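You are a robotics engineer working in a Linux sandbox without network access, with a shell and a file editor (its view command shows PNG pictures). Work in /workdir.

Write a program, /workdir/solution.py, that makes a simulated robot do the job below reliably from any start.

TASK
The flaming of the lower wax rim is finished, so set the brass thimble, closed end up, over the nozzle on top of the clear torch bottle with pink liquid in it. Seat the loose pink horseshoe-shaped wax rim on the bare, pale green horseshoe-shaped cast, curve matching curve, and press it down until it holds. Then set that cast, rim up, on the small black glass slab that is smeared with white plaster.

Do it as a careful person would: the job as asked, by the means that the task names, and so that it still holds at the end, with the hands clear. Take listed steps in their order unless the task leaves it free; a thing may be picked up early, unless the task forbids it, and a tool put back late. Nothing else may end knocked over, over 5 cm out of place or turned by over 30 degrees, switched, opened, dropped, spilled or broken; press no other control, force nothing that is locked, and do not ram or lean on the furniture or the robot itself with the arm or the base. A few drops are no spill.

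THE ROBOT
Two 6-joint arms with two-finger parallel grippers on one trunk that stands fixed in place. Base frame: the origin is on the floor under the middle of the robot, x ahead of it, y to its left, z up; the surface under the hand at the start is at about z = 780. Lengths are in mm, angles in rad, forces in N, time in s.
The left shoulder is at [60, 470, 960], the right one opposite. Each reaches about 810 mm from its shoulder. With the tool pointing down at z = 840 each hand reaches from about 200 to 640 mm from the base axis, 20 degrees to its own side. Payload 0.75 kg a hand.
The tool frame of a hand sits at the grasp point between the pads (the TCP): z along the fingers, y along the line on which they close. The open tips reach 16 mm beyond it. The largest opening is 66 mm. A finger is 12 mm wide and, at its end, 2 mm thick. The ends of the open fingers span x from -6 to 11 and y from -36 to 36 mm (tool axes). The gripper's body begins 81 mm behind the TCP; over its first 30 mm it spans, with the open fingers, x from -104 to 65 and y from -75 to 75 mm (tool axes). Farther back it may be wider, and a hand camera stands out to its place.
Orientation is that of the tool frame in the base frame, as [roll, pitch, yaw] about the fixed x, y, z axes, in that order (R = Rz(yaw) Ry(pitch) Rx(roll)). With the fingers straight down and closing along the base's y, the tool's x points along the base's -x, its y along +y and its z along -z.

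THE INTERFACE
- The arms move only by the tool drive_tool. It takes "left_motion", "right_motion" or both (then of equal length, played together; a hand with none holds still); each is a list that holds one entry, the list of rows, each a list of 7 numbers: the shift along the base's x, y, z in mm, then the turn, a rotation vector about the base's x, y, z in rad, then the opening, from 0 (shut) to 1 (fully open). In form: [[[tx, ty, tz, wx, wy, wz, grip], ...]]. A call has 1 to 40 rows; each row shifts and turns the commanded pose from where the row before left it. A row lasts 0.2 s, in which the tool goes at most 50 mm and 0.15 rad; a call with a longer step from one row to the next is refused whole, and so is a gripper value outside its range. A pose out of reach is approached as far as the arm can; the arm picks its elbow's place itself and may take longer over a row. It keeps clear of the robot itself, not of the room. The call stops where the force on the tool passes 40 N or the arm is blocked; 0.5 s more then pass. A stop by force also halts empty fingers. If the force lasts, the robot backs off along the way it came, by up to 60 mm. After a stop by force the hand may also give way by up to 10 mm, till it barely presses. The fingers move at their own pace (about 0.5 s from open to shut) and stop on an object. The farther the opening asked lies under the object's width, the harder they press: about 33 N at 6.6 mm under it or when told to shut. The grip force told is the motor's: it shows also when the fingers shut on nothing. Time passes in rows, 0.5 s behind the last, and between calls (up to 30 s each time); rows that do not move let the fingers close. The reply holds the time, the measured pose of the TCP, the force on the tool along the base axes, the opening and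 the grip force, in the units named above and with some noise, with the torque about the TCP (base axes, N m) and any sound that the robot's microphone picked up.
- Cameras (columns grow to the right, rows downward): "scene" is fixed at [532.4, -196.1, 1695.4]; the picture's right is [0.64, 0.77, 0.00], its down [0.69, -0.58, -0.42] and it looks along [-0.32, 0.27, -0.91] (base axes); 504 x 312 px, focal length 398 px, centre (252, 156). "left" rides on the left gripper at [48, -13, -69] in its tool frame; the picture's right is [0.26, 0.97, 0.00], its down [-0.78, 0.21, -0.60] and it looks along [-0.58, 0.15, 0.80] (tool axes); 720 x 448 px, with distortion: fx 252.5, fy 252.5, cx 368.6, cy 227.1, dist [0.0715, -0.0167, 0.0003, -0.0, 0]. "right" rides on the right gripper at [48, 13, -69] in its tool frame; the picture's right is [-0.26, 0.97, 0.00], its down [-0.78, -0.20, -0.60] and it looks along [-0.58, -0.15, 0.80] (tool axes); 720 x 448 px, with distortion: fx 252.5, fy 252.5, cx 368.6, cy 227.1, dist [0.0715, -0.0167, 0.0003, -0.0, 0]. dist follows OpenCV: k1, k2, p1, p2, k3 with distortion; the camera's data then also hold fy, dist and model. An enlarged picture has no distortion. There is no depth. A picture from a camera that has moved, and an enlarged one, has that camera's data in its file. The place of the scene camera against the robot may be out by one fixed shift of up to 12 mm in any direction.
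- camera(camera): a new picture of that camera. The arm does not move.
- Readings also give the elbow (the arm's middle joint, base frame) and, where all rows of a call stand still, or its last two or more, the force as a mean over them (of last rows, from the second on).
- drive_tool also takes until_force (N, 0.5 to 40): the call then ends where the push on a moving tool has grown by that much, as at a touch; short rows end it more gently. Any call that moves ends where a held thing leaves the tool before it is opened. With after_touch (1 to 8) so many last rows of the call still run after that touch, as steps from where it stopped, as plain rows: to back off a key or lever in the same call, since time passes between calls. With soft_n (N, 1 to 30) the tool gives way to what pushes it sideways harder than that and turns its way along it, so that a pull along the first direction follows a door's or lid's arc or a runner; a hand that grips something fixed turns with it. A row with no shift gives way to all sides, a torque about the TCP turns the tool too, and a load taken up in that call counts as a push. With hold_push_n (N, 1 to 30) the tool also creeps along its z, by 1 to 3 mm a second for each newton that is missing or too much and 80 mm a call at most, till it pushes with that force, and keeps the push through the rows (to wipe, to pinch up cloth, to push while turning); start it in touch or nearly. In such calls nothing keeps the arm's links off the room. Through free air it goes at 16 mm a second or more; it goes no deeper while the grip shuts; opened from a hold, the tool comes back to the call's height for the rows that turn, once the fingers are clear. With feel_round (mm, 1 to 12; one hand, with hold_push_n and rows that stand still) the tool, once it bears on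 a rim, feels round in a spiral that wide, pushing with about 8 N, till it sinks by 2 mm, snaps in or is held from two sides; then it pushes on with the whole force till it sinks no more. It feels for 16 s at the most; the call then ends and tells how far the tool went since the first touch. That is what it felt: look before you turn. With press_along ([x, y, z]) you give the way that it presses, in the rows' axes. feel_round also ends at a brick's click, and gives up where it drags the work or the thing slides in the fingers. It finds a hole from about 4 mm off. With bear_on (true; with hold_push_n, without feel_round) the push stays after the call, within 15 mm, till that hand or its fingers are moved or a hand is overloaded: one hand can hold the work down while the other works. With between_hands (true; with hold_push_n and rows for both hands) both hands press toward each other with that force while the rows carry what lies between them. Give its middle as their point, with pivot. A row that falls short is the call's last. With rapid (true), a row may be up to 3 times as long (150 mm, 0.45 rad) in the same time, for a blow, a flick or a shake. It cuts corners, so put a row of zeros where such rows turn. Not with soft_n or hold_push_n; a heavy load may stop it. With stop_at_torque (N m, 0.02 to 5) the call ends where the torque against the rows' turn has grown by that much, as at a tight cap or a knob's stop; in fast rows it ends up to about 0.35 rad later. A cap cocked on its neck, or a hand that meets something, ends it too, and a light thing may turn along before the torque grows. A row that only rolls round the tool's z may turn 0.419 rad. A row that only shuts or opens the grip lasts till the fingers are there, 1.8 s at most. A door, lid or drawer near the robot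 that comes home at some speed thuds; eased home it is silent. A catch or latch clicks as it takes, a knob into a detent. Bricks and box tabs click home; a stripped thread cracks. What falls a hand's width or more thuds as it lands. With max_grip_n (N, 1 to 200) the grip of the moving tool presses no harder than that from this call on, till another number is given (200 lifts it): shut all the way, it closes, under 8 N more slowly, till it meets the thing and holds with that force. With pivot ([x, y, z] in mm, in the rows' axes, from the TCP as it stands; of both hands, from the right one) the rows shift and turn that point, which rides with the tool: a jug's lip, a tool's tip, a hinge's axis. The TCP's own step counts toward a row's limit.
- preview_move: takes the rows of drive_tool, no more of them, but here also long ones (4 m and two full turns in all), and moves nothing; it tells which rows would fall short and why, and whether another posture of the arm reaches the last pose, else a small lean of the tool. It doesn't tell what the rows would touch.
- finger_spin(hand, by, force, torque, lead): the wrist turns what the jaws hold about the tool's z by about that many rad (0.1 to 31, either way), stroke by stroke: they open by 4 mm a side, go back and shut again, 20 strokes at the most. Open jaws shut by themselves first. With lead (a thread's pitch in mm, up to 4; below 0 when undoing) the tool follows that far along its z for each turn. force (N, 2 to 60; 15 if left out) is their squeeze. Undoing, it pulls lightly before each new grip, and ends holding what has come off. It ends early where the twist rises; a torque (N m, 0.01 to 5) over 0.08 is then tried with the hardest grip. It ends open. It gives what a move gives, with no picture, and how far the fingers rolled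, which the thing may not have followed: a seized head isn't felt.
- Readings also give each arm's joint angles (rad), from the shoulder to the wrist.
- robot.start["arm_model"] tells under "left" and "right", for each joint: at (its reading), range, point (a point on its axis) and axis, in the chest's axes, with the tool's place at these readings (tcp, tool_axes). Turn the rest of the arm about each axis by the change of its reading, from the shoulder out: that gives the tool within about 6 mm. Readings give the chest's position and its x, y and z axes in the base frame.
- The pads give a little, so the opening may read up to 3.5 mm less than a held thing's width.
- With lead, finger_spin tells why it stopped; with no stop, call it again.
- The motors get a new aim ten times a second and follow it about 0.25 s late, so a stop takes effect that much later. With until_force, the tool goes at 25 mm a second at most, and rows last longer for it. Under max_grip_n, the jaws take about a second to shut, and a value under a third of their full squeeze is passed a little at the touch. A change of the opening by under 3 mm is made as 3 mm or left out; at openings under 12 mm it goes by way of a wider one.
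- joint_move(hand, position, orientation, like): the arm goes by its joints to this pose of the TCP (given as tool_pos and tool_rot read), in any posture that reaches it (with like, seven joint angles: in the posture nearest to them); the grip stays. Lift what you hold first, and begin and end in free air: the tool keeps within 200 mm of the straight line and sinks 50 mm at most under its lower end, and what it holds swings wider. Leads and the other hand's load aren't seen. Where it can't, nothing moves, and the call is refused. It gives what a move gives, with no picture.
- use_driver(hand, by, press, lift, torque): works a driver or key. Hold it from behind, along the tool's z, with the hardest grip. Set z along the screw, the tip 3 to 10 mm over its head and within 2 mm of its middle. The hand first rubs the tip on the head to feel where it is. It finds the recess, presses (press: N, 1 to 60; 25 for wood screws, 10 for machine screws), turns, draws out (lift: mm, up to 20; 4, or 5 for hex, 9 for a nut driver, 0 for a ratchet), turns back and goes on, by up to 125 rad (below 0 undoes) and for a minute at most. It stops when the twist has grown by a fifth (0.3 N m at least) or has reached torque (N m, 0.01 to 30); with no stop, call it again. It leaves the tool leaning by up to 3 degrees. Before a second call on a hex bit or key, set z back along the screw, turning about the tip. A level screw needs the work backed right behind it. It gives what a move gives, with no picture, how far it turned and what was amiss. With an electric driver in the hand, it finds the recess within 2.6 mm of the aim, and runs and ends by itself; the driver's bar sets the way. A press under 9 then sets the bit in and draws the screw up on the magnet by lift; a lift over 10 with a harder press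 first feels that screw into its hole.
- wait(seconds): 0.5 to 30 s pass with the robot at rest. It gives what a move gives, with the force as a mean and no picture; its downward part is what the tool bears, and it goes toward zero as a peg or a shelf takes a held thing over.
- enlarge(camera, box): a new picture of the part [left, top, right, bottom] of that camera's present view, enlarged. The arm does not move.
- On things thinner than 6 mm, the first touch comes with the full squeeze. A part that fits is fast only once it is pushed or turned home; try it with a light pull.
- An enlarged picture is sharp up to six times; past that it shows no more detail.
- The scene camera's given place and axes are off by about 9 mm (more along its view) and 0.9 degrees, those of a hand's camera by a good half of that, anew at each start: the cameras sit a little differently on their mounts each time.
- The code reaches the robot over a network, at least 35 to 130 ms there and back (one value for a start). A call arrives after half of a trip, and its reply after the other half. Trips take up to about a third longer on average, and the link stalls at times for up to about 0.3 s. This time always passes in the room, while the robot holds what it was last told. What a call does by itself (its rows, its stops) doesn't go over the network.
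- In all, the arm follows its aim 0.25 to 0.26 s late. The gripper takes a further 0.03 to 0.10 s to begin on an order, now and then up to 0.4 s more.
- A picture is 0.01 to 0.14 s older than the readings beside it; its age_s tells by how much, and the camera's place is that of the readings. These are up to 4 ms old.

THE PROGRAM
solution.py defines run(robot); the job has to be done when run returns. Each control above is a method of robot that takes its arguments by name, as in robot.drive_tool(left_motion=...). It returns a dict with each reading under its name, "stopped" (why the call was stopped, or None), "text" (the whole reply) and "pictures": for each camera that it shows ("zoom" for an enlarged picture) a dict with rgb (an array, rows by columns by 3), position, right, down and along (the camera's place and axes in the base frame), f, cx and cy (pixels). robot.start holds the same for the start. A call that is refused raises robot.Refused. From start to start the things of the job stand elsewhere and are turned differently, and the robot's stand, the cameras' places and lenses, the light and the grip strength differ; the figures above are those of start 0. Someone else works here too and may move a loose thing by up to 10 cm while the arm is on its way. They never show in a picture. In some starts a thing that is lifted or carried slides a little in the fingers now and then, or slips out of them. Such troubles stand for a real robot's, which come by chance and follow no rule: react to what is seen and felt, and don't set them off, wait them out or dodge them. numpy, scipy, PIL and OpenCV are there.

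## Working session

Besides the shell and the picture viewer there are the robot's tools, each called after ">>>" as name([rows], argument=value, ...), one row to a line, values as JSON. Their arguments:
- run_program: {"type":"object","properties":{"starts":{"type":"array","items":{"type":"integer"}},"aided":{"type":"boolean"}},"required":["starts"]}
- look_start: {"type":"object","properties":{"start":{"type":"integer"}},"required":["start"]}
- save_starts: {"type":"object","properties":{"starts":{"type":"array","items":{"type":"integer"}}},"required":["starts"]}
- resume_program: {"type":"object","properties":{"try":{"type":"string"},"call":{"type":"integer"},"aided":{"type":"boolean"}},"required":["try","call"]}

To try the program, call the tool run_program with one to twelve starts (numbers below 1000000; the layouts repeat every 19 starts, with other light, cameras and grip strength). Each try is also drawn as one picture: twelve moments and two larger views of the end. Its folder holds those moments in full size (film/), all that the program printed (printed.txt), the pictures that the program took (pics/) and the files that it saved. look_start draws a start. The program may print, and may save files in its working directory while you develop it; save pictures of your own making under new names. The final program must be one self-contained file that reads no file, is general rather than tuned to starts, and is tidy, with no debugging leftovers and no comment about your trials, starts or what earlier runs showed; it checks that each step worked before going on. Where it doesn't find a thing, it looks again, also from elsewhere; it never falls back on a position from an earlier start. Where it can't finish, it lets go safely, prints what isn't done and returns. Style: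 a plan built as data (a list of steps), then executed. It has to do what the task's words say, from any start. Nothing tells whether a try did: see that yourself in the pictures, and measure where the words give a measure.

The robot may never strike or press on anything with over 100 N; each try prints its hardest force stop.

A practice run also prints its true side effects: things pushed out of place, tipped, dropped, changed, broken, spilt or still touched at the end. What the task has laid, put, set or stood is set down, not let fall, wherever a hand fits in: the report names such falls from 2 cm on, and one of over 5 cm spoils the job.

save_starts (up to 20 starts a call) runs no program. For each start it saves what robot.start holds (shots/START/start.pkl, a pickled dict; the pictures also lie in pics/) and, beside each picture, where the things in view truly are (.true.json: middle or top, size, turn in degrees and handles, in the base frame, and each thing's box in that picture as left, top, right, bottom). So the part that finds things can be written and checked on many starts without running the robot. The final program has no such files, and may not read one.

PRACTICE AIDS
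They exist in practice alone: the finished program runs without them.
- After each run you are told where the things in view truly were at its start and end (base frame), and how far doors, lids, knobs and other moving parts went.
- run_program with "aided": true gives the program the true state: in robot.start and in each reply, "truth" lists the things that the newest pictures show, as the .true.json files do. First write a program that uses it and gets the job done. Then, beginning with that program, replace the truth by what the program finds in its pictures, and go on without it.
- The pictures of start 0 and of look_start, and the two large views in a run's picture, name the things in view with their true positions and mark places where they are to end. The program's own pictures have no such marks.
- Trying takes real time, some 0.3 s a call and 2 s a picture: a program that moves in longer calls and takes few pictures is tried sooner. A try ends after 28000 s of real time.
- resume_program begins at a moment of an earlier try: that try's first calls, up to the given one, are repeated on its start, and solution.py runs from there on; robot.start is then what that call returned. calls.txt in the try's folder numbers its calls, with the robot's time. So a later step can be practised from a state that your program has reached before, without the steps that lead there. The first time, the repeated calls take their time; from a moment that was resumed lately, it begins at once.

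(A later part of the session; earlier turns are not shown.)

>>> run_program(starts=[0,1,2,4,6,9], aided=true)

```text
start 0: the program ran to its end; ended at 447 s after 427 calls; force stops 0; side effects: torch snuffer tipped; torch snuffer was dropped, not set down; picture: runs/018_start0/film.png
truly, at the start (base frame, mm): tall snuffing thimble middle [325.0, -228.0, 797.0], turned -35.0 degrees; torch head middle [473.0, -75.0, 916.0], turned 21.0 degrees; lower jaw cast middle [295.0, 145.0, 791.0], turned -15.0 degrees; mixing slab middle [476.0, 79.0, 782.0], turned 144.0 degrees; lower wax rim middle [344.0, 20.0, 790.0], turned -90.0 degrees; alcohol torch middle [473.0, -75.0, 843.0], turned 21.0 degrees; plaster lump middle [434.0, 79.0, 789.0], turned 147.0 degrees; hot rim plate middle [570.0, -134.0, 789.0], turned -87.0 degrees
truly, at the end (base frame, mm): tall snuffing thimble middle [283.0, -151.0, 795.0], turned -82.0 degrees; torch head middle [473.0, -75.0, 916.0], turned 21.0 degrees; lower jaw cast middle [295.0, 145.0, 791.0], turned -15.0 degrees; mixing slab middle [476.0, 79.0, 782.0], turned 144.0 degrees; alcohol torch middle [473.0, -75.0, 843.0], turned 21.0 degrees; sponge middle [555.0, -350.0, 796.0]; plaster lump middle [434.0, 79.0, 789.0], turned 147.0 degrees; lower wax rim middle [344.0, 20.0, 790.0], turned -90.0 degrees
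truly, parts that move: curing box door turns from 0 (shut) to 115 (open) degrees: 0 at the start, 0 to 0 on the way, 0 at the end; start button slides from 0 (shut) to 3 (open) mm: -0 at the start, -0 to -0 on the way, -0 at the end; pliers handle turns from 0 (shut) to -22 (open) degrees: 0 at the start, 0 to 0 on the way, 0 at the end; kitchen scale tare button slides from 0 (shut) to 2 (open) mm: -0 at the start, -0 to -0 on the way, -0 at the end
the thimble is not where it was
the thimble is not where it was
injected
the thimble is nowhere to be seen
the thimble is nowhere to be seen
the thimble is nowhere to be seen
the thimble is nowhere to be seen
the thimble is nowhere to be seen
the thimble is nowhere to be seen
the thimble is nowhere to be seen
the thimble is nowhere to be seen
the thimble is nowhere to be seen
Not done: set the thimble over the torch's nozzle
Not done: seat the rim on the cast and press it until it holds
Not done: set the cast on the slab

start 1: the program ran to its end; ended at 567 s after 609 calls; force stops 1, the hardest at 40 N; side effects: torch snuffer tipped; picture: runs/018_start1/film.png
truly, at the start (base frame, mm): tall snuffing thimble middle [406.0, -63.0, 797.0], turned 179.0 degrees; torch head middle [523.0, 46.0, 916.0], turned 26.0 degrees; lower jaw cast middle [321.0, 214.0, 791.0], turned 102.0 degrees; mixing slab middle [527.0, 168.0, 782.0], turned -154.0 degrees; lower wax rim middle [394.0, 70.0, 790.0], turned -90.0 degrees; alcohol torch middle [523.0, 46.0, 843.0], turned 26.0 degrees; plaster lump middle [507.0, 130.0, 789.0], turned -151.0 degrees; hot rim plate middle [620.0, -84.0, 789.0], turned -87.0 degrees
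truly, at the end (base frame, mm): tall snuffing thimble middle [360.0, 160.0, 795.0], turned -81.0 degrees; torch head middle [524.0, 46.0, 916.0], turned 27.0 degrees; lower jaw cast middle [321.0, 214.0, 791.0], turned 102.0 degrees; mixing slab middle [527.0, 168.0, 782.0], turned -154.0 degrees; lower wax rim middle [394.0, 70.0, 790.0], turned -90.0 degrees; plaster lump middle [507.0, 130.0, 789.0], turned -151.0 degrees; sponge middle [605.0, -300.0, 796.0]
truly, parts that move: top drawer slides from 0 (shut) to 320 (open) mm: 0 at the start, 0 to 0 on the way, 0 at the end; curing box door turns from 0 (shut) to 115 (open) degrees: 0 at the start, 0 to 0 on the way, 0 at the end; start button slides from 0 (shut) to 3 (open) mm: -0 at the start, -0 to -0 on the way, -0 at the end; tooth box lid turns from 0 (shut) to 170 (open) degrees: -0 at the start, -0 to -0 on the way, -0 at the end; middle drawer slides from 0 (shut) to 320 (open) mm: 0 at the start, 0 to 0 on the way, 0 at the end; tooth box lid turns from 0 (shut) to 170 (open) degrees: -0 at the start, -0 to -0 on the way, -0 at the end; tooth box lid turns from 0 (shut) to 170 (open) degrees: -0 at the start, -0 to -0 on the way, -0 at the end; tooth box lid turns from 0 (shut) to 170 (open) degrees: -0 at the start, -0 to -0 on the way, -0 at the end
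the thimble is not where it was
injected
the torch is not where it was
the left hand cannot bring the thimble to the torch
the left arm cannot reach that far
the left arm cannot reach that far
the torch is not where it was
the torch is not where it was
stopped in row 4 (left hand): the force on the tool passed its limit at 40 N (the readings are from after the stop); the commanded pose is now the measured one
the torch is not where it was
the torch is not where it was
the torch is not where it was
the thimble did not come to rest on the bench
the thimble is not where it was
the thimble is nowhere to be seen
the thimble is nowhere to be seen
the thimble is nowhere to be seen
the thimble is nowhere to be seen
the thimble is nowhere to be seen
the thimble is nowhere to be seen
the thimble is nowhere to be seen
the thimble is nowhere to be seen
the thimble is nowhere to be seen
the thimble is nowhere to be seen
Not done: set the thimble over the torch's nozzle
Not done: seat the rim on the cast and press it until it holds
Not done: set the cast on the slab

start 2: the program ran to its end; ended at 210 s after 173 calls; force stops 0; side effects: none; picture: runs/018_start2/film.png
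truly, at the start (base frame, mm): tall snuffing thimble middle [437.0, 7.0, 797.0], turned 104.0 degrees; torch head middle [351.0, -140.0, 916.0], turned 95.0 degrees; lower jaw cast middle [334.0, 252.0, 791.0], turned 36.0 degrees; mixing slab middle [468.0, 109.0, 782.0], turned 80.0 degrees; alcohol torch middle [351.0, -140.0, 843.0], turned 95.0 degrees; lower wax rim middle [344.0, 20.0, 790.0], turned -90.0 degrees; plaster lump middle [449.0, 147.0, 789.0], turned 83.0 degrees; hot rim plate middle [570.0, -134.0, 789.0], turned -87.0 degrees; wax stick middle [679.0, 243.0, 785.0], turned -117.0 degrees; wax spatula middle [684.0, 280.0, 790.0], turned -130.0 degrees; wax stick middle [694.0, 239.0, 786.0], turned -120.0 degrees
truly, at the end (base frame, mm): tall snuffing thimble middle [351.0, -140.0, 926.0], turned 96.0 degrees; torch head middle [351.0, -140.0, 916.0], turned 95.0 degrees; lower jaw cast middle [473.0, 81.0, 796.0], turned 34.0 degrees; mixing slab middle [468.0, 109.0, 782.0], turned 80.0 degrees; alcohol torch middle [351.0, -140.0, 843.0], turned 95.0 degrees; plaster lump middle [442.0, 164.0, 789.0], turned 96.0 degrees; sponge middle [555.0, -350.0, 796.0]; lower wax rim middle [476.0, 77.0, 809.0], turned 36.0 degrees
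truly, parts that move: tooth box lid turns from 0 (shut) to 170 (open) degrees: -0 at the start, -0 to -0 on the way, -0 at the end; tooth box lid turns from 0 (shut) to 170 (open) degrees: -0 at the start, -0 to -0 on the way, -0 at the end; tooth box lid turns from 0 (shut) to 170 (open) degrees: -0 at the start, -0 to -0 on the way, -0 at the end; curing box door turns from 0 (shut) to 115 (open) degrees: 0 at the start, 0 to 0 on the way, 0 at the end; pliers handle turns from 0 (shut) to -22 (open) degrees: 0 at the start, 0 to 0 on the way, 0 at the end; tooth box lid turns from 0 (shut) to 170 (open) degrees: -0 at the start, -0 to -0 on the way, -0 at the end; tooth box lid turns from 0 (shut) to 170 (open) degrees: -0 at the start, -0 to -0 on the way, -0 at the end; tooth box lid turns from 0 (shut) to 170 (open) degrees: -0 at the start, -0 to -0 on the way, -0 at the end
injected
injected
injected
the left hand has lost its hold
the left hand has lost its hold

start 4: the program ran to its end; ended at 238 s after 214 calls; force stops 1, the hardest at 40 N; side effects: torch snuffer tipped; torch snuffer was dropped, not set down; picture: runs/018_start4/film.png
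truly, at the start (base frame, mm): tall snuffing thimble middle [381.0, -140.0, 797.0], turned 137.0 degrees; torch head middle [442.0, -58.0, 916.0], turned 113.0 degrees; lower jaw cast middle [359.0, 186.0, 791.0], turned -112.0 degrees; mixing slab middle [509.0, 83.0, 782.0], turned 101.0 degrees; alcohol torch middle [442.0, -58.0, 843.0], turned 113.0 degrees; lower wax rim middle [344.0, 20.0, 790.0], turned -90.0 degrees; plaster lump middle [478.0, 112.0, 789.0], turned 104.0 degrees; hot rim plate middle [570.0, -134.0, 789.0], turned -87.0 degrees
truly, at the end (base frame, mm): tall snuffing thimble middle [455.0, -243.0, 795.0], turned -148.0 degrees; torch head middle [442.0, -58.0, 916.0], turned 113.0 degrees; lower jaw cast middle [359.0, 186.0, 791.0], turned -112.0 degrees; mixing slab middle [509.0, 83.0, 782.0], turned 101.0 degrees; alcohol torch middle [442.0, -58.0, 843.0], turned 113.0 degrees; sponge middle [555.0, -350.0, 796.0]; lower wax rim middle [344.0, 20.0, 790.0], turned -90.0 degrees; plaster lump middle [478.0, 112.0, 789.0], turned 104.0 degrees
truly, parts that move: curing box door turns from 0 (shut) to 115 (open) degrees: 0 at the start, 0 to 0 on the way, 0 at the end; start button slides from 0 (shut) to 3 (open) mm: -0 at the start, -0 to -0 on the way, -0 at the end; tooth box lid turns from 0 (shut) to 170 (open) degrees: -0 at the start, -0 to -0 on the way, -0 at the end; kitchen scale tare button slides from 0 (shut) to 2 (open) mm: -0 at the start, -0 to -0 on the way, -0 at the end; tooth box lid turns from 0 (shut) to 170 (open) degrees: -0 at the start, -0 to -0 on the way, -0 at the end; tooth box lid turns from 0 (shut) to 170 (open) degrees: -0 at the start, -0 to -0 on the way, -0 at the end; dial turns from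 0 (shut) to 355 (open) degrees: 0 at the start, 0 to 0 on the way, 0 at the end; pliers handle turns from 0 (shut) to -22 (open) degrees: 0 at the start, 0 to 0 on the way, 0 at the end
injected
stopped in row 4 (right hand): the force on the tool passed its limit at 40 N (the readings are from after the stop); the commanded pose is now the measured one
the thimble is not where it was
the thimble is not where it was
the thimble is not where it was
the thimble is not where it was
the thimble is not where it was
the thimble is not where it was
the thimble is not where it was
the thimble is not where it was
the thimble is not where it was
the thimble is not where it was
Not done: set the thimble over the torch's nozzle
Not done: seat the rim on the cast and press it until it holds
Not done: set the cast on the slab

start 6: the program ran to its end; ended at 470 s after 437 calls; force stops 0; side effects: torch snuffer tipped; torch snuffer on the floor; torch snuffer was dropped, not set down; picture: runs/018_start6/film.png
truly, at the start (base frame, mm): tall snuffing thimble middle [279.0, 17.0, 797.0], turned -81.0 degrees; torch head middle [480.0, -85.0, 916.0], turned -172.0 degrees; lower jaw cast middle [362.0, 164.0, 791.0], turned 142.0 degrees; mixing slab middle [505.0, 125.0, 782.0], turned 33.0 degrees; lower wax rim middle [344.0, 20.0, 790.0], turned -90.0 degrees; alcohol torch middle [480.0, -85.0, 843.0], turned -172.0 degrees; plaster lump middle [520.0, 164.0, 789.0], turned 36.0 degrees; hot rim plate middle [570.0, -134.0, 789.0], turned -87.0 degrees; wax stick middle [679.0, 243.0, 785.0], turned -117.0 degrees; wax spatula middle [684.0, 280.0, 790.0], turned -130.0 degrees; wax stick middle [694.0, 239.0, 786.0], turned -120.0 degrees
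truly, at the end (base frame, mm): 
truly, parts that move: pliers handle turns from 0 (shut) to -22 (open) degrees: 0 at the start, 0 to 0 on the way, 0 at the end; curing box door turns from 0 (shut) to 115 (open) degrees: 0 at the start, 0 to 0 on the way, 0 at the end; start button slides from 0 (shut) to 3 (open) mm: -0 at the start, -0 to -0 on the way, -0 at the end; kitchen scale tare button slides from 0 (shut) to 2 (open) mm: -0 at the start, -0 to -0 on the way, -0 at the end; dial turns from 0 (shut) to 355 (open) degrees: 0 at the start, 0 to 0 on the way, 0 at the end; tooth box lid turns from 0 (shut) to 170 (open) degrees: -0 at the start, -0 to -0 on the way, -0 at the end; tooth box lid turns from 0 (shut) to 170 (open) degrees: -0 at the start, -0 to -0 on the way, -0 at the end
injected
the thimble is nowhere to be seen
the thimble is nowhere to be seen
the thimble is nowhere to be seen
the thimble is nowhere to be seen
the thimble is nowhere to be seen
the thimble is nowhere to be seen
the thimble is nowhere to be seen
the thimble is nowhere to be seen
the thimble is nowhere to be seen
the thimble is nowhere to be seen
the thimble is not where it was
Not done: set the thimble over the torch's nozzle
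Not done: seat the rim on the cast and press it until it holds
Not done: set the cast on the slab

start 9: the program ran to its end; ended at 452 s after 422 calls; force stops 0; side effects: torch snuffer tipped; torch snuffer was dropped, not set down; picture: runs/018_start9/film.png
truly, at the start (base frame, mm): tall snuffing thimble middle [275.0, -106.0, 797.0], turned -94.0 degrees; torch head middle [426.0, -127.0, 916.0], turned -97.0 degrees; lower jaw cast middle [336.0, 253.0, 791.0], turned -27.0 degrees; mixing slab middle [482.0, 77.0, 782.0], turned 146.0 degrees; alcohol torch middle [426.0, -127.0, 843.0], turned -96.0 degrees; lower wax rim middle [344.0, 20.0, 790.0], turned -90.0 degrees; plaster lump middle [440.0, 75.0, 789.0], turned 149.0 degrees; hot rim plate middle [570.0, -134.0, 789.0], turned -87.0 degrees; sponge middle [555.0, -350.0, 796.0]
truly, at the end (base frame, mm): tall snuffing thimble middle [640.0, 84.0, 797.0], turned 29.0 degrees; torch head middle [426.0, -127.0, 916.0], turned -96.0 degrees; lower jaw cast middle [336.0, 253.0, 791.0], turned -27.0 degrees; mixing slab middle [482.0, 77.0, 782.0], turned 146.0 degrees; alcohol torch middle [426.0, -127.0, 843.0], turned -96.0 degrees; sponge middle [555.0, -350.0, 796.0]; lower wax rim middle [344.0, 20.0, 790.0], turned -90.0 degrees; plaster lump middle [440.0, 75.0, 789.0], turned 149.0 degrees
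truly, parts that move: top drawer slides from 0 (shut) to 320 (open) mm: 0 at the start, 0 to 0 on the way, 0 at the end; curing box door turns from 0 (shut) to 115 (open) degrees: 0 at the start, 0 to 0 on the way, 0 at the end; dial turns from 0 (shut) to 355 (open) degrees: 0 at the start, 0 to 0 on the way, 0 at the end; tooth box lid turns from 0 (shut) to 170 (open) degrees: -0 at the start, -0 to -0 on the way, -0 at the end; tooth box lid turns from 0 (shut) to 170 (open) degrees: -0 at the start, -0 to -0 on the way, -0 at the end; tooth box lid turns from 0 (shut) to 170 (open) degrees: -0 at the start, -0 to -0 on the way, -0 at the end; start button slides from 0 (shut) to 3 (open) mm: -0 at the start, -0 to -0 on the way, -0 at the end; pliers handle turns from 0 (shut) to -22 (open) degrees: 0 at the start, 0 to 0 on the way, 0 at the end
the thimble is not where it was
injected
the thimble is nowhere to be seen
the thimble is nowhere to be seen
the thimble is not where it was
the thimble is nowhere to be seen
the thimble is nowhere to be seen
the thimble is nowhere to be seen
the thimble is nowhere to be seen
the thimble is nowhere to be seen
the thimble is nowhere to be seen
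the thimble is nowhere to be seen
Not done: set the thimble over the torch's nozzle
Not done: seat the rim on the cast and press it until it holds
Not done: set the cast on the slab
```

```bash
cd /workdir; python3 dev/sum.py 018 | cut -c1-1500
```

```text
018_start0 [5]v014 slab merit 0.58; [8]v016 rej thimble right 0.00; [8] T: the thimble is not where it was; [12]v017 rej thimble right 0.54; [21]v019 rej thimble scene 0.44; [24]v020 rej thimble right 0.45; [24] T: the thimble is not where it was; [37]v022 rej thimble scene 0.34; [49] TEXT ['heard: thud']; [49] TEXT FAULT ('thimble', 2, 0.2, None) [ 337.1 -144.4 992.6]; [49] T: injected; [55]v027 rej thimble right 0.66; [59]v028 rej thimble right 0.66; [64]v029 rej thimble scene 0.45; [69]v030 rej thimble scene 0.43; [74]v031 rej thimble left 0.52; [75]v032 rej thimble scene 0.43; [80]v033 rej thimble scene 0.42; [85]v034 rej thimble scene 0.43; [86]v035 rej thimble left 0.47; [91]v036 rej thimble right 0.39; [92]v037 rej thimble scene 0.43; [92] T: the thimble is nowhere to be seen; [96]v038 rej thimble right 0.41; [97]v039 rej thimble scene 0.43; [101]v040 rej thimble right 0.40; [102]v041 rej thimble scene 0.46; [107]v042 rej thimble scene 0.43; [112]v043 rej thimble scene 0.41; [117]v044 rej thimble scene 0.43; [122]v045 rej thimble scene 0.42; [127]v046 rej thimble scene 0.46; [128]v047 rej thimble left 0.45; [133]v048 rej thimble scene 0.46; [134]v049 rej thimble right 0.42; [134] T: the thimble is nowhere to be seen; [138]v050 rej thimble right 0.42; [139]v051 rej thimble scene 0.44; [143]v052 rej thimble right 0.42; [144]v053 rej thimble scene 0.44; [149]v054 rej thimble scene 0.44; [154]v055 rej thimble scene 0.42; [159]v056 rej thimble scene 0.42; [160]v057 rej thim
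018_start1 [1]v003 thimble merit 0.57; [2]v006 torch merit 0.65; [8]v016 rej thimble left 0.11; [8] T: the thimble is not where it was; [25] TEXT ['heard: thud']; [25] TEXT FAULT ('thimble', 2, 0.6, None) [476.6 -25.1 943.9]; [25] T: injected; [31]v024 rej thimble left 0.19; [36]v025 rej thimble left 0.18; [59]v038 thimble sur 6; [66]v044 thimble sur 11; [66]v045 rej torch left 0.58; [66] T: the torch is not where it was; [74]v047 torch merit 0.60; [84] T: the left hand cannot bring the thimble to the torch; [102]v063 thimble sur 18; [102]v064 torch sur 6; [104]v065 thimble sur 6; [104]v066 torch sur 7; [104] T: the left arm cannot reach that far; [106]v067 thimble sur 9; [108]v068 thimble sur 6; [108] T: the left arm cannot reach that far; [110]v070 torch sur 7; [123]v081 thimble sur 16; [123]v082 rej torch left 0.26; [123] T: the torch is not where it was; [131]v084 rej torch left 0.22; [131]v085 torch merit 0.60; [135]v089 rej torch left 0.16; [135] T: the torch is not where it was; [143] STOP stopped in row 4 (left hand): the force on the tool passed its limit at 40 N (the readings are from; [143] T: stopped in row 4 (left hand): the force on the tool passed its limit at 40 N (the readings are from a; [147]v091 rej torch left 0.25; [147]v092 torch merit 0.61; [151]v096 rej torch left 0.18; [151] T: the torch is not where it was; [159]v098 rej torch left 0.29; [159]v099 rej torch right 0.61; [163]v103 rej torch left 0.24; [163] T: the torch is not where it was; [171]v105 r
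018_start2 [3]v009 rim merit 0.54; [18]v020 thimble sur 12; [23] TEXT FAULT ('thimble', 4, 1.0, (0, 0, 0)) [ 348.9 -144.3 961.6]; [23] T: injected; [29]v025 rej thimble left 0.00; [29]v026 rej thimble scene 0.00; [49] TEXT FAULT ('rim', 3, 1.0, (0, 0, 0)) [337.6 246.5 840.4]; [49] T: injected; [55]v036 rej rim scene 0.41; [56]v039 rej rim right 0.00; [66] SNAP; [91] TEXT FAULT ('cast with the rim', 3, 1.0, (-10, 45, 0)) [460.6 121.9 838.1]; [91] T: injected; [101]v059 rej cast with the rim right 0.00; [113] T: the left hand has lost its hold; [126]v067 cast with the rim merit 0.61; [137] T: the left hand has lost its hold; [147]v075 rej cast with the rim right 0.14; [158]v082 slab merit 0.67; [167]v089 cast with the rim sur 8
018_start4 [3]v008 rim merit 0.59; [17] TEXT FAULT ('thimble', 2, 0.3, None) [ 383.5 -142.3 964.9]; [17] T: injected; [23]v021 rej thimble left 0.00; [23]v022 rej thimble scene 0.94; [25]v023 thimble merit 0.63; [27]v024 thimble merit 0.67; [29]v025 thimble merit 0.64; [30] STOP stopped in row 4 (right hand): the force on the tool passed its limit at 40 N (the readings are from; [30] T: stopped in row 4 (right hand): the force on the tool passed its limit at 40 N (the readings are from a; [34]v027 thimble merit 0.67; [36]v028 rej thimble right 0.44; [36] T: the thimble is not where it was; [41]v029 rej thimble scene 0.23; [42]v031 rej thimble left 0.10; [42]v032 rej thimble right 0.00; [44]v033 rej thimble right 0.15; [44] T: the thimble is not where it was; [48]v035 rej thimble scene 0.60; [56]v036 rej thimble scene 0.29; [57]v037 rej thimble left 0.29; [58]v038 rej thimble left 0.45; [63]v039 rej thimble scene 0.23; [64]v041 rej thimble right 0.30; [66]v042 rej thimble right 0.09; [66] T: the thimble is not where it was; [78]v044 rej thimble scene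 0.27; [79]v045 rej thimble left 0.28; [84]v046 rej thimble scene 0.25; [85]v048 rej thimble right 0.30; [87]v049 rej thimble right 0.08; [87] T: the thimble is not where it was; [99]v051 rej thimble scene 0.28; [100]v052 rej thimble left 0.27; [105]v053 rej thimble scene 0.25; [110]v054 rej thimble scene 0.27; [115]v055 rej thimble scene 0.29; [116]v057 rej thimble right 0.26; [118]v058 rej thimble right 0.17; [118] T: the thimble
018_start6 [1]v003 thimble merit 0.60; [19] TEXT ['heard: thud']; [19] TEXT FAULT ('thimble', 2, 0.25, None) [ 291.5 30.9 1002.9]; [19] T: injected; [20] TEXT ['heard: thud']; [25]v021 rej thimble scene 0.52; [29]v022 rej thimble scene 0.45; [34]v023 rej thimble left 0.45; [35]v024 rej thimble scene 0.51; [40]v025 rej thimble scene 0.52; [45]v026 rej thimble scene 0.52; [50]v027 rej thimble scene 0.52; [55]v028 rej thimble scene 0.52; [60]v029 rej thimble scene 0.53; [60] T: the thimble is nowhere to be seen; [64]v030 rej thimble scene 0.52; [68]v031 rej thimble scene 0.48; [73]v032 rej thimble scene 0.52; [78]v033 rej thimble scene 0.52; [83]v034 rej thimble scene 0.50; [88]v035 rej thimble scene 0.50; [93]v036 rej thimble scene 0.48; [98]v037 rej thimble scene 0.53; [98] T: the thimble is nowhere to be seen; [102]v038 rej thimble scene 0.51; [106]v039 rej thimble scene 0.49; [111]v040 rej thimble scene 0.41; [112]v041 rej thimble left 0.49; [117]v042 rej thimble scene 0.52; [122]v043 rej thimble scene 0.52; [127]v044 rej thimble scene 0.52; [132]v045 rej thimble scene 0.56; [137]v046 rej thimble scene 0.50; [137] T: the thimble is nowhere to be seen; [141]v047 rej thimble scene 0.47; [145]v048 rej thimble scene 0.53; [150]v049 rej thimble scene 0.51; [155]v050 rej thimble scene 0.52; [160]v051 rej thimble scene 0.53; [165]v052 rej thimble scene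 0.52; [170]v053 rej thimble scene 0.52; [175]v054 rej thimble scene 0.54; [175] T: the thimble is nowhere to be seen; [179]v055 rej
018_start9 [1]v003 thimble merit 0.51; [8]v016 rej thimble right 0.00; [8] T: the thimble is not where it was; [12]v017 rej thimble scene 0.46; [13]v018 rej thimble scene 0.66; [18]v019 rej thimble scene 0.38; [19]v020 rej thimble scene 0.65; [40] TEXT ['heard: thud']; [40] TEXT FAULT ('thimble', 3, 1.0, (10, 0, 0)) [ 440.7 -124.7 974.4]; [40] T: injected; [46]v029 rej thimble scene 0.57; [50]v030 rej thimble scene 0.57; [55]v031 rej thimble scene 0.55; [60]v032 rej thimble scene 0.54; [65]v033 rej thimble scene 0.54; [70]v034 rej thimble scene 0.55; [75]v035 rej thimble scene 0.57; [80]v036 rej thimble scene 0.54; [80] T: the thimble is nowhere to be seen; [84]v037 rej thimble scene 0.54; [88]v038 rej thimble scene 0.61; [93]v039 rej thimble scene 0.55; [98]v040 rej thimble scene 0.54; [103]v041 rej thimble scene 0.56; [108]v042 rej thimble scene 0.55; [113]v043 rej thimble scene 0.58; [114]v044 rej thimble left 0.35; [119]v045 rej thimble scene 0.55; [119] T: the thimble is nowhere to be seen; [123]v046 rej thimble scene 0.58; [127]v047 rej thimble scene 0.56; [132]v048 rej thimble scene 0.55; [137]v049 rej thimble scene 0.58; [138]v050 rej thimble scene 0.67; [143]v051 rej thimble scene 0.57; [144]v053 rej thimble left 0.30; [147]v054 rej thimble right 0.29; [147] T: the thimble is not where it was; [151]v056 rej thimble scene 0.35; [156]v057 rej thimble scene 0.41; [161]v058 rej thimble scene 0.41; [166]v059 rej thimble scene 0.35; [171]v060 rej thimble scene 0.36; [176]v
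```

```bash
cd /workdir; ls; ls src dev; wc -l src/*.py; cat dev/mk.sh; cat dev/hook.py; cat dev/fault.py
```

```text
__pycache__
dev
pics
runs
shots
solution.py
src
start0
dev:
_t.py
a1.py
a2.py
a3.py
a4.py
a6.py
a7.py
a8.py
a9.py
ba.py
bundle.pkl
bundle.py
carve.py
e3.py
e4.py
e5.py
e6.py
e7.py
e8.py
errfit.py
exp2_head.py
exp_head.py
fault.py
fing.png
fit_cast.png
fit_rim.png
fitfinger.py
fitshape.py
grip.py
hook.py
kin.py
lib.py
m.png
m2.png
mk.sh
mont.py
plate.py
replay.py
seqs.pkl
shapes.pkl
sheet.py
sheet0.png
sheet1.png
show.sh
slab.npy
src_v1
src_v2
stiff.py
stiff2.py
stiff3.py
stiff4.py
stiff5.py
stiff6.py
sub.py
sum.py
t0.py
t_det.py
t_kin.py
truth.py
v1.py
v2.py
v3.py
v4.py

src:
a_head.py
b_arm.py
d_vision.py
e_models.py
f_survey.py
g_hand.py
h_bench.py
i_room.py
j_worker.py
k_plan.py
   87 src/a_head.py
   58 src/b_arm.py
  106 src/d_vision.py
  208 src/e_models.py
  109 src/f_survey.py
  166 src/g_hand.py
  202 src/h_bench.py
   98 src/i_room.py
  312 src/j_worker.py
   60 src/k_plan.py
 1406 total
cd /workdir; cat src/[a-y]*.py $1 dev/hook.py > solution.py; python3 -m py_compile solution.py


import pickle, time, os
np.set_printoptions(precision=1, suppress=True, linewidth=220)
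DEV = dict(truth={}, n=0, last={}, file=None, calls=0)
TN = {'thimble': 'tall snuffing thimble', 'torch': 'alcohol torch', 'rim': 'lower wax rim', 'cast': 'lower jaw cast', 'slab': 'mixing slab', 'cast with the rim': 'lower jaw cast'}
def fmt(x):
    if isinstance(x, (float, np.floating)): return f'{x:.2f}'
    return str(x)
def LOG(*a):
    if DEV['file'] is None: DEV['file'] = open('dev.txt', 'w', buffering=1)
    if a[0] == 'examine':
        _, shot, hidden, thing, fit, contrast = a; DEV['last'][id(fit)] = (hidden, contrast, fit); return
    if a[0] in ('accept', 'reject'):
        thing, shot, find = a[1:4]; DEV['n'] += 1; txt = ''
        if find.fit is not None:
            hidden, contrast, _ = DEV['last'][id(find.fit)]; p = shot.picture
            im = np.clip(np.exp(np.moveaxis(p.colours, 0, 2)) * shot.camera.grey - 8, 0, 255).astype('u1')[..., ::-1].copy(); cov = hidden.copy()
            for part in thing.model.parts:
                X, n, l = part.solid.outline(p, find.fit.pose, cov)
                if len(X):
                    for u in p.project(apply(find.fit.pose, X)): cv2.circle(im, tuple((u * 8).astype(int)), 9, (255, 0, 0) if a[0] == 'accept' else (0, 0, 255), -1, cv2.LINE_AA, 3)
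            im[cv2.morphologyEx(hidden, cv2.MORPH_GRADIENT, np.ones((2, 2))) > 0] = (0, 200, 200)
            cv2.imwrite(f"v{DEV['n']:03d}_{thing.name}.jpg", im)
            txt = f'con {contrast:.2f} ag {find.fit.agreement:.2f} len {find.fit.length:.0f}'
        if a[0] == 'accept':
            P = thing.pose; T = DEV['truth'].get(TN[thing.name]); mid = {'thimble': 17, 'torch': 63, 'rim': 10.4, 'cast': 10.5, 'slab': 2.5, 'cast with the rim': 10.5}[thing.name]
            txt += f" sur {fmt(a[4])} at {apply(P, UP * mid)} yaw {math.degrees(yaw_of(P)):.1f} tilt {math.degrees(tilt_of(P)):.1f}"
            if thing.bearer: txt += f" rel {difference(thing.place.pose @ (DOWNWARD if isinstance(thing.bearer, Hand) and 0 else np.eye(4)))[:3]} miss {thing.place.miss() * [1, 1, 1, 57, 57, 57]}"
            if T: txt += f" TRUE {T['centre']} {T.get('yaw')} {T.get('tilt')}"
        a = (a[0], f"v{DEV['n']:03d}", thing.name, shot.camera.name, f'merit {find.merit:.2f}', txt); DEV['last'] = dict(list(DEV['last'].items())[-30:])
    print(f"[{DEV['calls']}]", *map(fmt, a), file=DEV['file'])
class Rec:
    def __init__(s, r):
        s.r = r; s.start = r.start; s.Refused = r.Refused; s.log = [dict(f='start', rep=s.pack(r.start), k={})]; s.note(r.start)
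    def note(s, rep):
        for t in rep.get('truth', []): DEV['truth'][t['name']] = t
    def pack(s, rep):
        return {**rep, 'pictures': {c: {**p, 'rgb': cv2.imencode('.png', p['rgb'])[1]} for c, p in rep['pictures'].items()}}
    def __getattr__(s, n):
        def f(**k):
            rep = getattr(s.r, n)(**k); s.log.append(dict(f=n, k=k, rep=s.pack(rep))); s.note(rep); DEV['calls'] += 1
            if n == 'drive_tool':
                first = rep['text'].split('clock:')[0].strip(); extra = [l for l in rep['text'].split('\n') if 'sound' in l or 'heard' in l]
                if first or extra: LOG('TEXT', first, extra)
            return rep
        return f
    def save(s): pickle.dump(s.log, open('log.pkl', 'wb'))
plain_run = run
def run(robot):
    rb = Rec(robot)
    try: plain_run(rb)
    finally: rb.save()


# dev only: lets the load go at a chosen moment, to try the recovery
FAULTS = {325: [('thimble', 2, 0.2, None), ('rim', 2, 1.0, (0, 0, 0)), ('cast with the rim', 2, 0.7, None)],
          406: [('thimble', 2, 0.6, None), ('rim', 3, 1.0, (22, 10, 0)), ('cast with the rim', 3, 1.0, (0, 0, 0))],
          437: [('thimble', 4, 1.0, (0, 0, 0)), ('rim', 3, 1.0, (0, 0, 0)), ('cast with the rim', 3, 1.0, (-10, 45, 0))],
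          381: [('thimble', 2, 0.3, None), ('rim', 'pull', 1.0, (0, 0, 0)), ('cast with the rim', 3, 1.0, (-35, -10, 0))],
          279: [('thimble', 2, 0.25, None), ('rim', 3, 1.0, (0, -55, 0))],
          275: [('thimble', 3, 1.0, (10, 0, 0)), ('rim', 3, 1.0, (-12, 8, 0))]}
FS = dict(name=None, n=0, list=None, thing=None, w=None)
_take, _follow = Worker.take, Hand.follow
def take(self, hand, thing, *a):
    FS['name'] = None; _take(self, hand, thing, *a); FS.update(name=thing.name, n=0, w=self)
    if FS['list'] is None: FS['list'] = list(FAULTS.get(int([t for t in self.robot.start['truth'] if 'thimble' in t['name']][0]['centre'][0]), []))
def follow(self, path, touching=False):
    FS['n'] += self.grip == 0
    for f in FS['list'] or []:
        if f[0] == FS['name'] and self.grip == 0 and (f[1] == FS['n'] or f[1] == 'pull' and FS['w'].things['cast'].bearer):
            FS['list'].remove(f); k = max(int(len(path) * f[2]), 1)
            if f[3] is not None:
                _follow(self, path); _follow(self, self.line(frame(f[3]) @ self.pose, 10)); cmd = [self.joints - self.bias] * 3; grips = [1.0] * 3
            else:
                cmd = [j - self.bias for j in path[:k + 3]]; grips = [0.0] * k + [min((self.width + 16) / 66, 1)] * 3
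            rows, last = [], self.aim
            for c, g in zip(cmd, grips):
                a = self.kinematics.forward(c); rows.append([float(v) for v in np.r_[a[:3, 3] - last[:3, 3], turn_vector(a[:3, :3] @ last[:3, :3].T).clip(-.085, .085), g]]); last = frame(a[:3, 3], turn(rows[-1][3:6]) @ last[:3, :3])
            self.read(self.robot.drive_tool(**{self.side + '_motion': [rows]}, max_grip_n=200)); self.aim = last
            LOG('TEXT', 'FAULT', f, self.pose[:3, 3])
            raise Trouble('injected')
    _follow(self, path, touching)
Worker.take, Hand.follow = take, follow
```

```bash
cd /workdir; cat src/a_head.py src/b_arm.py src/d_vision.py
```

```text
import math
from collections import namedtuple

import cv2
import numpy as np
from scipy.linalg import block_diag
from scipy.spatial.transform import Rotation

UP = np.array([0.0, 0.0, 1.0])
TABLE = 780.0
FULL_OPENING = 66.0
DOWNWARD = np.diag([-1.0, 1.0, -1.0, 1.0])


# ------------------------------------------------------------------ geometry

def turn(vector):
    """Rotation matrix of a rotation vector."""
    return cv2.Rodrigues(np.asarray(vector, float))[0]


def turn_vector(matrix):
    return Rotation.from_matrix(matrix).as_rotvec()


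def frame(position=(0, 0, 0), rotation=np.eye(3)):
    pose = np.eye(4)
    pose[:3, :3], pose[:3, 3] = rotation, position
    return pose


def upright(x, y, z, yaw=0.0):
    return frame((x, y, z), turn(UP * yaw))


def small(vector):
    """Pose of a shift and a rotation vector."""
    return frame(vector[:3], turn(vector[3:]))


def difference(pose):
    """Shift and rotation vector of a pose."""
    return np.r_[pose[:3, 3], turn_vector(pose[:3, :3])]


def inverse(pose):
    return frame(-pose[:3, :3].T @ pose[:3, 3], pose[:3, :3].T)


def apply(pose, points):
    return np.asarray(points, float) @ pose[:3, :3].T + pose[:3, 3]


def twists(pose):
    """How small shifts and turns along a pose's own axes move everything that rides on it."""
    rotation = pose[:3, :3]
    return np.block([[rotation, np.cross(pose[:3, 3], rotation.T).T], [np.zeros((3, 3)), rotation]])


def raised(pose, height):
    return frame(UP * height) @ pose


def yaw_of(pose):
    return math.atan2(pose[1, 0] - pose[0, 1], pose[0, 0] + pose[1, 1])


def tilt_of(pose):
    return math.acos(np.clip(pose[2, 2], -1, 1))


def wrapped(angle):
    return (angle + math.pi) % (2 * math.pi) - math.pi


def unit(vector):
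    return vector / np.linalg.norm(vector, axis=-1, keepdims=True)


def angle_about(axis, a, b):
    """The turn about the axis that takes a toward b."""
    return math.atan2(np.linalg.det([axis, a, b]), a @ b - (a @ axis) * (b @ axis))


def pointing(heading, lean=0.0):
    """Tool rotation whose camera faces the heading, the fingers leaning that way from straight down."""
    return turn(UP * heading) @ turn([0, -lean, 0]) @ DOWNWARD[:3, :3]


# ------------------------------------------------------------------ the arms

class Kinematics:
    """One arm's six joints, the last three of which meet in the wrist."""

    JOINTS = [0, 1, 3, 4, 5, 6]

    def __init__(self, model, chest):
        self.rest = np.array(model["at"])[self.JOINTS]
        self.limits = np.array(model["range"])[self.JOINTS]
        self.points = np.array(model["point"])[self.JOINTS] + chest
        self.axes = unit(np.array(model["axis"])[self.JOINTS])
        rotation = Rotation.from_matrix(np.array(model["tool_axes"]).T).as_matrix()
        self.tool = frame(np.array(model["tcp"]) + chest, rotation)
        self.shoulder, self.elbow, self.wrist = self.points[[1, 2, 4]]
        self.links = np.linalg.norm([self.elbow - self.shoulder, self.wrist - self.elbow], axis=1)

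    def chain(self, joints):
        """How each link has moved from its place in the model."""
        moved = [np.eye(4)]
        for axis, point, angle in zip(self.axes, self.points, joints - self.rest):
            rotation = turn(axis * angle)
            moved.append(moved[-1] @ frame(point - rotation @ point, rotation))
        return moved[1:]

    def forward(self, joints):
        return self.chain(joints)[-1] @ self.tool

    def twists(self, joints):
        """How each joint moves everything that rides on the tool."""
        chain = self.chain(joints)
        axes = np.array([link[:3, :3] @ axis for link, axis in zip(chain, self.axes)])
        points = np.array([apply(link, point) for link, point in zip(chain, self.points)])
        return np.vstack([np.cross(points, axes).T, axes.T])

    def solve(self, pose):
        """Joint angles for a tool pose with the elbow up; None beyond the arm's length."""
        motion = pose @ inverse(self.tool)
        reach, first = apply(motion, self.wrist) - self.shoulder, self.wrist - self.shoulder
        upper, fore = self.links
        bend = [(v @ v - upper ** 2 - fore ** 2) / (2 * upper * fore) for v in (reach, first)]
        if abs(bend[0]) >= 1:
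            return None
        a = self.axes
        q = np.zeros(6)
        q[0] = angle_about(a[0], first, reach)
        q[2] = math.acos(bend[0]) - math.acos(bend[1])
        bent = self.elbow - self.shoulder + turn(a[2] * q[2]) @ (self.wrist - self.elbow)
        q[1] = angle_about(a[1], bent, turn(-a[0] * q[0]) @ reach)
        rest = (turn(a[0] * q[0]) @ turn(a[1] * q[1]) @ turn(a[2] * q[2])).T @ motion[:3, :3]
        along = rest @ a[5]
        offset = angle_about(a[4], a[3], a[5])
        q[4] = math.copysign(math.acos(np.clip(a[3] @ along, -1, 1)), offset) - offset
        q[3] = angle_about(a[3], turn(a[4] * q[4]) @ a[5], along)
        q[5] = angle_about(a[5], a[4], (turn(a[3] * q[3]) @ turn(a[4] * q[4])).T @ rest @ a[4])
        return wrapped(q + self.rest)


# ------------------------------------------------------------------ pictures and outlines

def told_place(data):
    """The pose of a picture's camera as the robot tells it."""
    axes = Rotation.from_matrix(np.column_stack([data["right"], data["down"], data["along"]]))
    return frame(data["position"], axes.as_matrix())


def sample(image, pixels, border=cv2.BORDER_REPLICATE):
    pixels = pixels.astype(np.float32)
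    return cv2.remap(image, pixels[..., 0], pixels[..., 1], cv2.INTER_LINEAR, borderMode=border)


class Picture:
    """A picture, its colours held as logarithms of their ratio to the bench's grey."""

    def __init__(self, data, grey=np.ones(3)):
        rgb = cv2.GaussianBlur(data["rgb"].astype(np.float32), (0, 0), 0.8)
        self.colours = np.moveaxis(np.log((rgb + 8) / grey).astype(np.float32), 2, 0)
        self.size = np.array(rgb.shape[1::-1])
        self.focal = np.array([data["f"], data.get("fy", data["f"])])
        self.centre = np.array([data["cx"], data["cy"]]) - 0.5
        self.bulge = np.array(data.get("dist", (0, 0)))[:2]

    def project(self, points):
        """Pixels of points given in the camera's frame."""
        slopes = points[..., :2] / np.maximum(points[..., 2:], 5.0)
        square = np.minimum((slopes ** 2).sum(-1, keepdims=True), 3.5)
        return slopes * (1 + self.bulge[0] * square + self.bulge[1] * square ** 2) * self.focal + self.centre

    def blank(self):
        return np.zeros(self.size[::-1], np.uint8)

    def shows(self, pixels, hidden):
        """Which of these pixels lie inside the picture and outside a mask."""
        return sample(1 - hidden, pixels[None], cv2.BORDER_CONSTANT)[0] > 0


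class Chart:
    """A square grid on the xy plane of a pose, on which a camera's view can be laid out."""

    def __init__(self, plane, reach, step):
        self.plane, self.step, self.half = plane, step, int(reach / step)

    def blank(self):
        return np.zeros((2 * self.half + 1,) * 2, np.uint8)

    def points(self):
        line = np.arange(-self.half, self.half + 1) * self.step
        return apply(self.plane, np.stack(np.meshgrid(line, line, [0.0]), -1)[:, :, 0])

    def project(self, points):
        """Grid places of points given in the camera's frame."""
        into = inverse(self.plane)
        eye, rays = into[:3, 3], points @ into[:3, :3].T
        return (eye[:2] - rays[:, :2] * eye[2] / np.minimum(rays[:, 2:], -0.25 * abs(eye[2]))) / self.step + self.half


class Solid:
    """A body of convex pieces: the stretches between neighbouring rings of some tubes."""

    def __init__(self, *tubes):
        self.tubes, self.points = tubes, np.vstack([tube.reshape(-1, 3) for tube in tubes])
        self.pieces, first = [], 0
        for count, around, _ in (tube.shape for tube in tubes):
            self.pieces += [first + np.arange(k * around, (k + 2) * around) for k in range(count - 1)]
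            first += count * around

    def cover(self, picture, pose, mask):
        """Marks what it covers in a mask and gives each piece's hull; the pose is in the camera's frame."""
        pixels = np.clip(picture.project(apply(pose, self.points)), -9000, 9000).astype(np.float32)
        hulls = [piece[cv2.convexHull(pixels[piece], returnPoints=False)[:, 0]] for piece in self.pieces]
        for hull in hulls:
            cv2.fillConvexPoly(mask, np.round(pixels[hull] * 8).astype(np.int32), 1, shift=3)
        return hulls

    def outline(self, picture, pose, hidden):
        """Points on its visible outline, their outward normals in the picture and the length each stands for.

        What it covers is added to the mask of hidden pixels.
        """
        edges = np.vstack([np.column_stack([hull, np.roll(hull, -1)]) for hull in self.cover(picture, pose, hidden)])
        ends = picture.project(apply(pose, self.points))[edges]
        way = ends[:, 1] - ends[:, 0]
        lengths = np.linalg.norm(way, axis=1) * max(pose[2, 3], 20.0) / picture.focal[0]
        counts = np.clip(np.ceil(lengths / 1.5), 1, 60).astype(int)
        edge = np.repeat(np.arange(len(edges)), counts)
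        share = ((np.arange(len(edge)) - (counts.cumsum() - counts)[edge] + 0.5) / counts[edge])[:, None]
        points = self.points[edges[edge, 0]] * (1 - share) + self.points[edges[edge, 1]] * share
        normals = unit(way[edge, ::-1] * [1, -1] + 1e-9)
        pixels = picture.project(apply(pose, points))
        seen = picture.shows(pixels + 2.5 * normals, hidden) & ((pixels > 3) & (pixels < picture.size - 4)).all(1)
        return points[seen], normals[seen], (lengths / counts)[edge][seen]


def find_edges(tone, pixels, normals, reach):
    """How far along each normal the tone falls most steeply, and by how much it falls there."""
    steps = np.arange(-reach - 3, reach + 4)
    profile = sample(tone, pixels[:, None] + normals[:, None] * steps[:, None])
    fall = profile[:, :-4] + profile[:, 1:-3] - profile[:, 3:-1] - profile[:, 4:]
    best = 1 + (fall * (1 - 0.4 * (steps[2:-2] / reach) ** 2))[:, 1:-1].argmax(1)
    before, peak, after = (fall[np.arange(len(fall)), best + k] for k in (-1, 0, 1))
    bend = np.minimum(before - 2 * peak + after, -1e-9)
    return steps[2:-2][best] + np.clip(0.5 * (before - after) / bend, -1, 1), peak / 2
```

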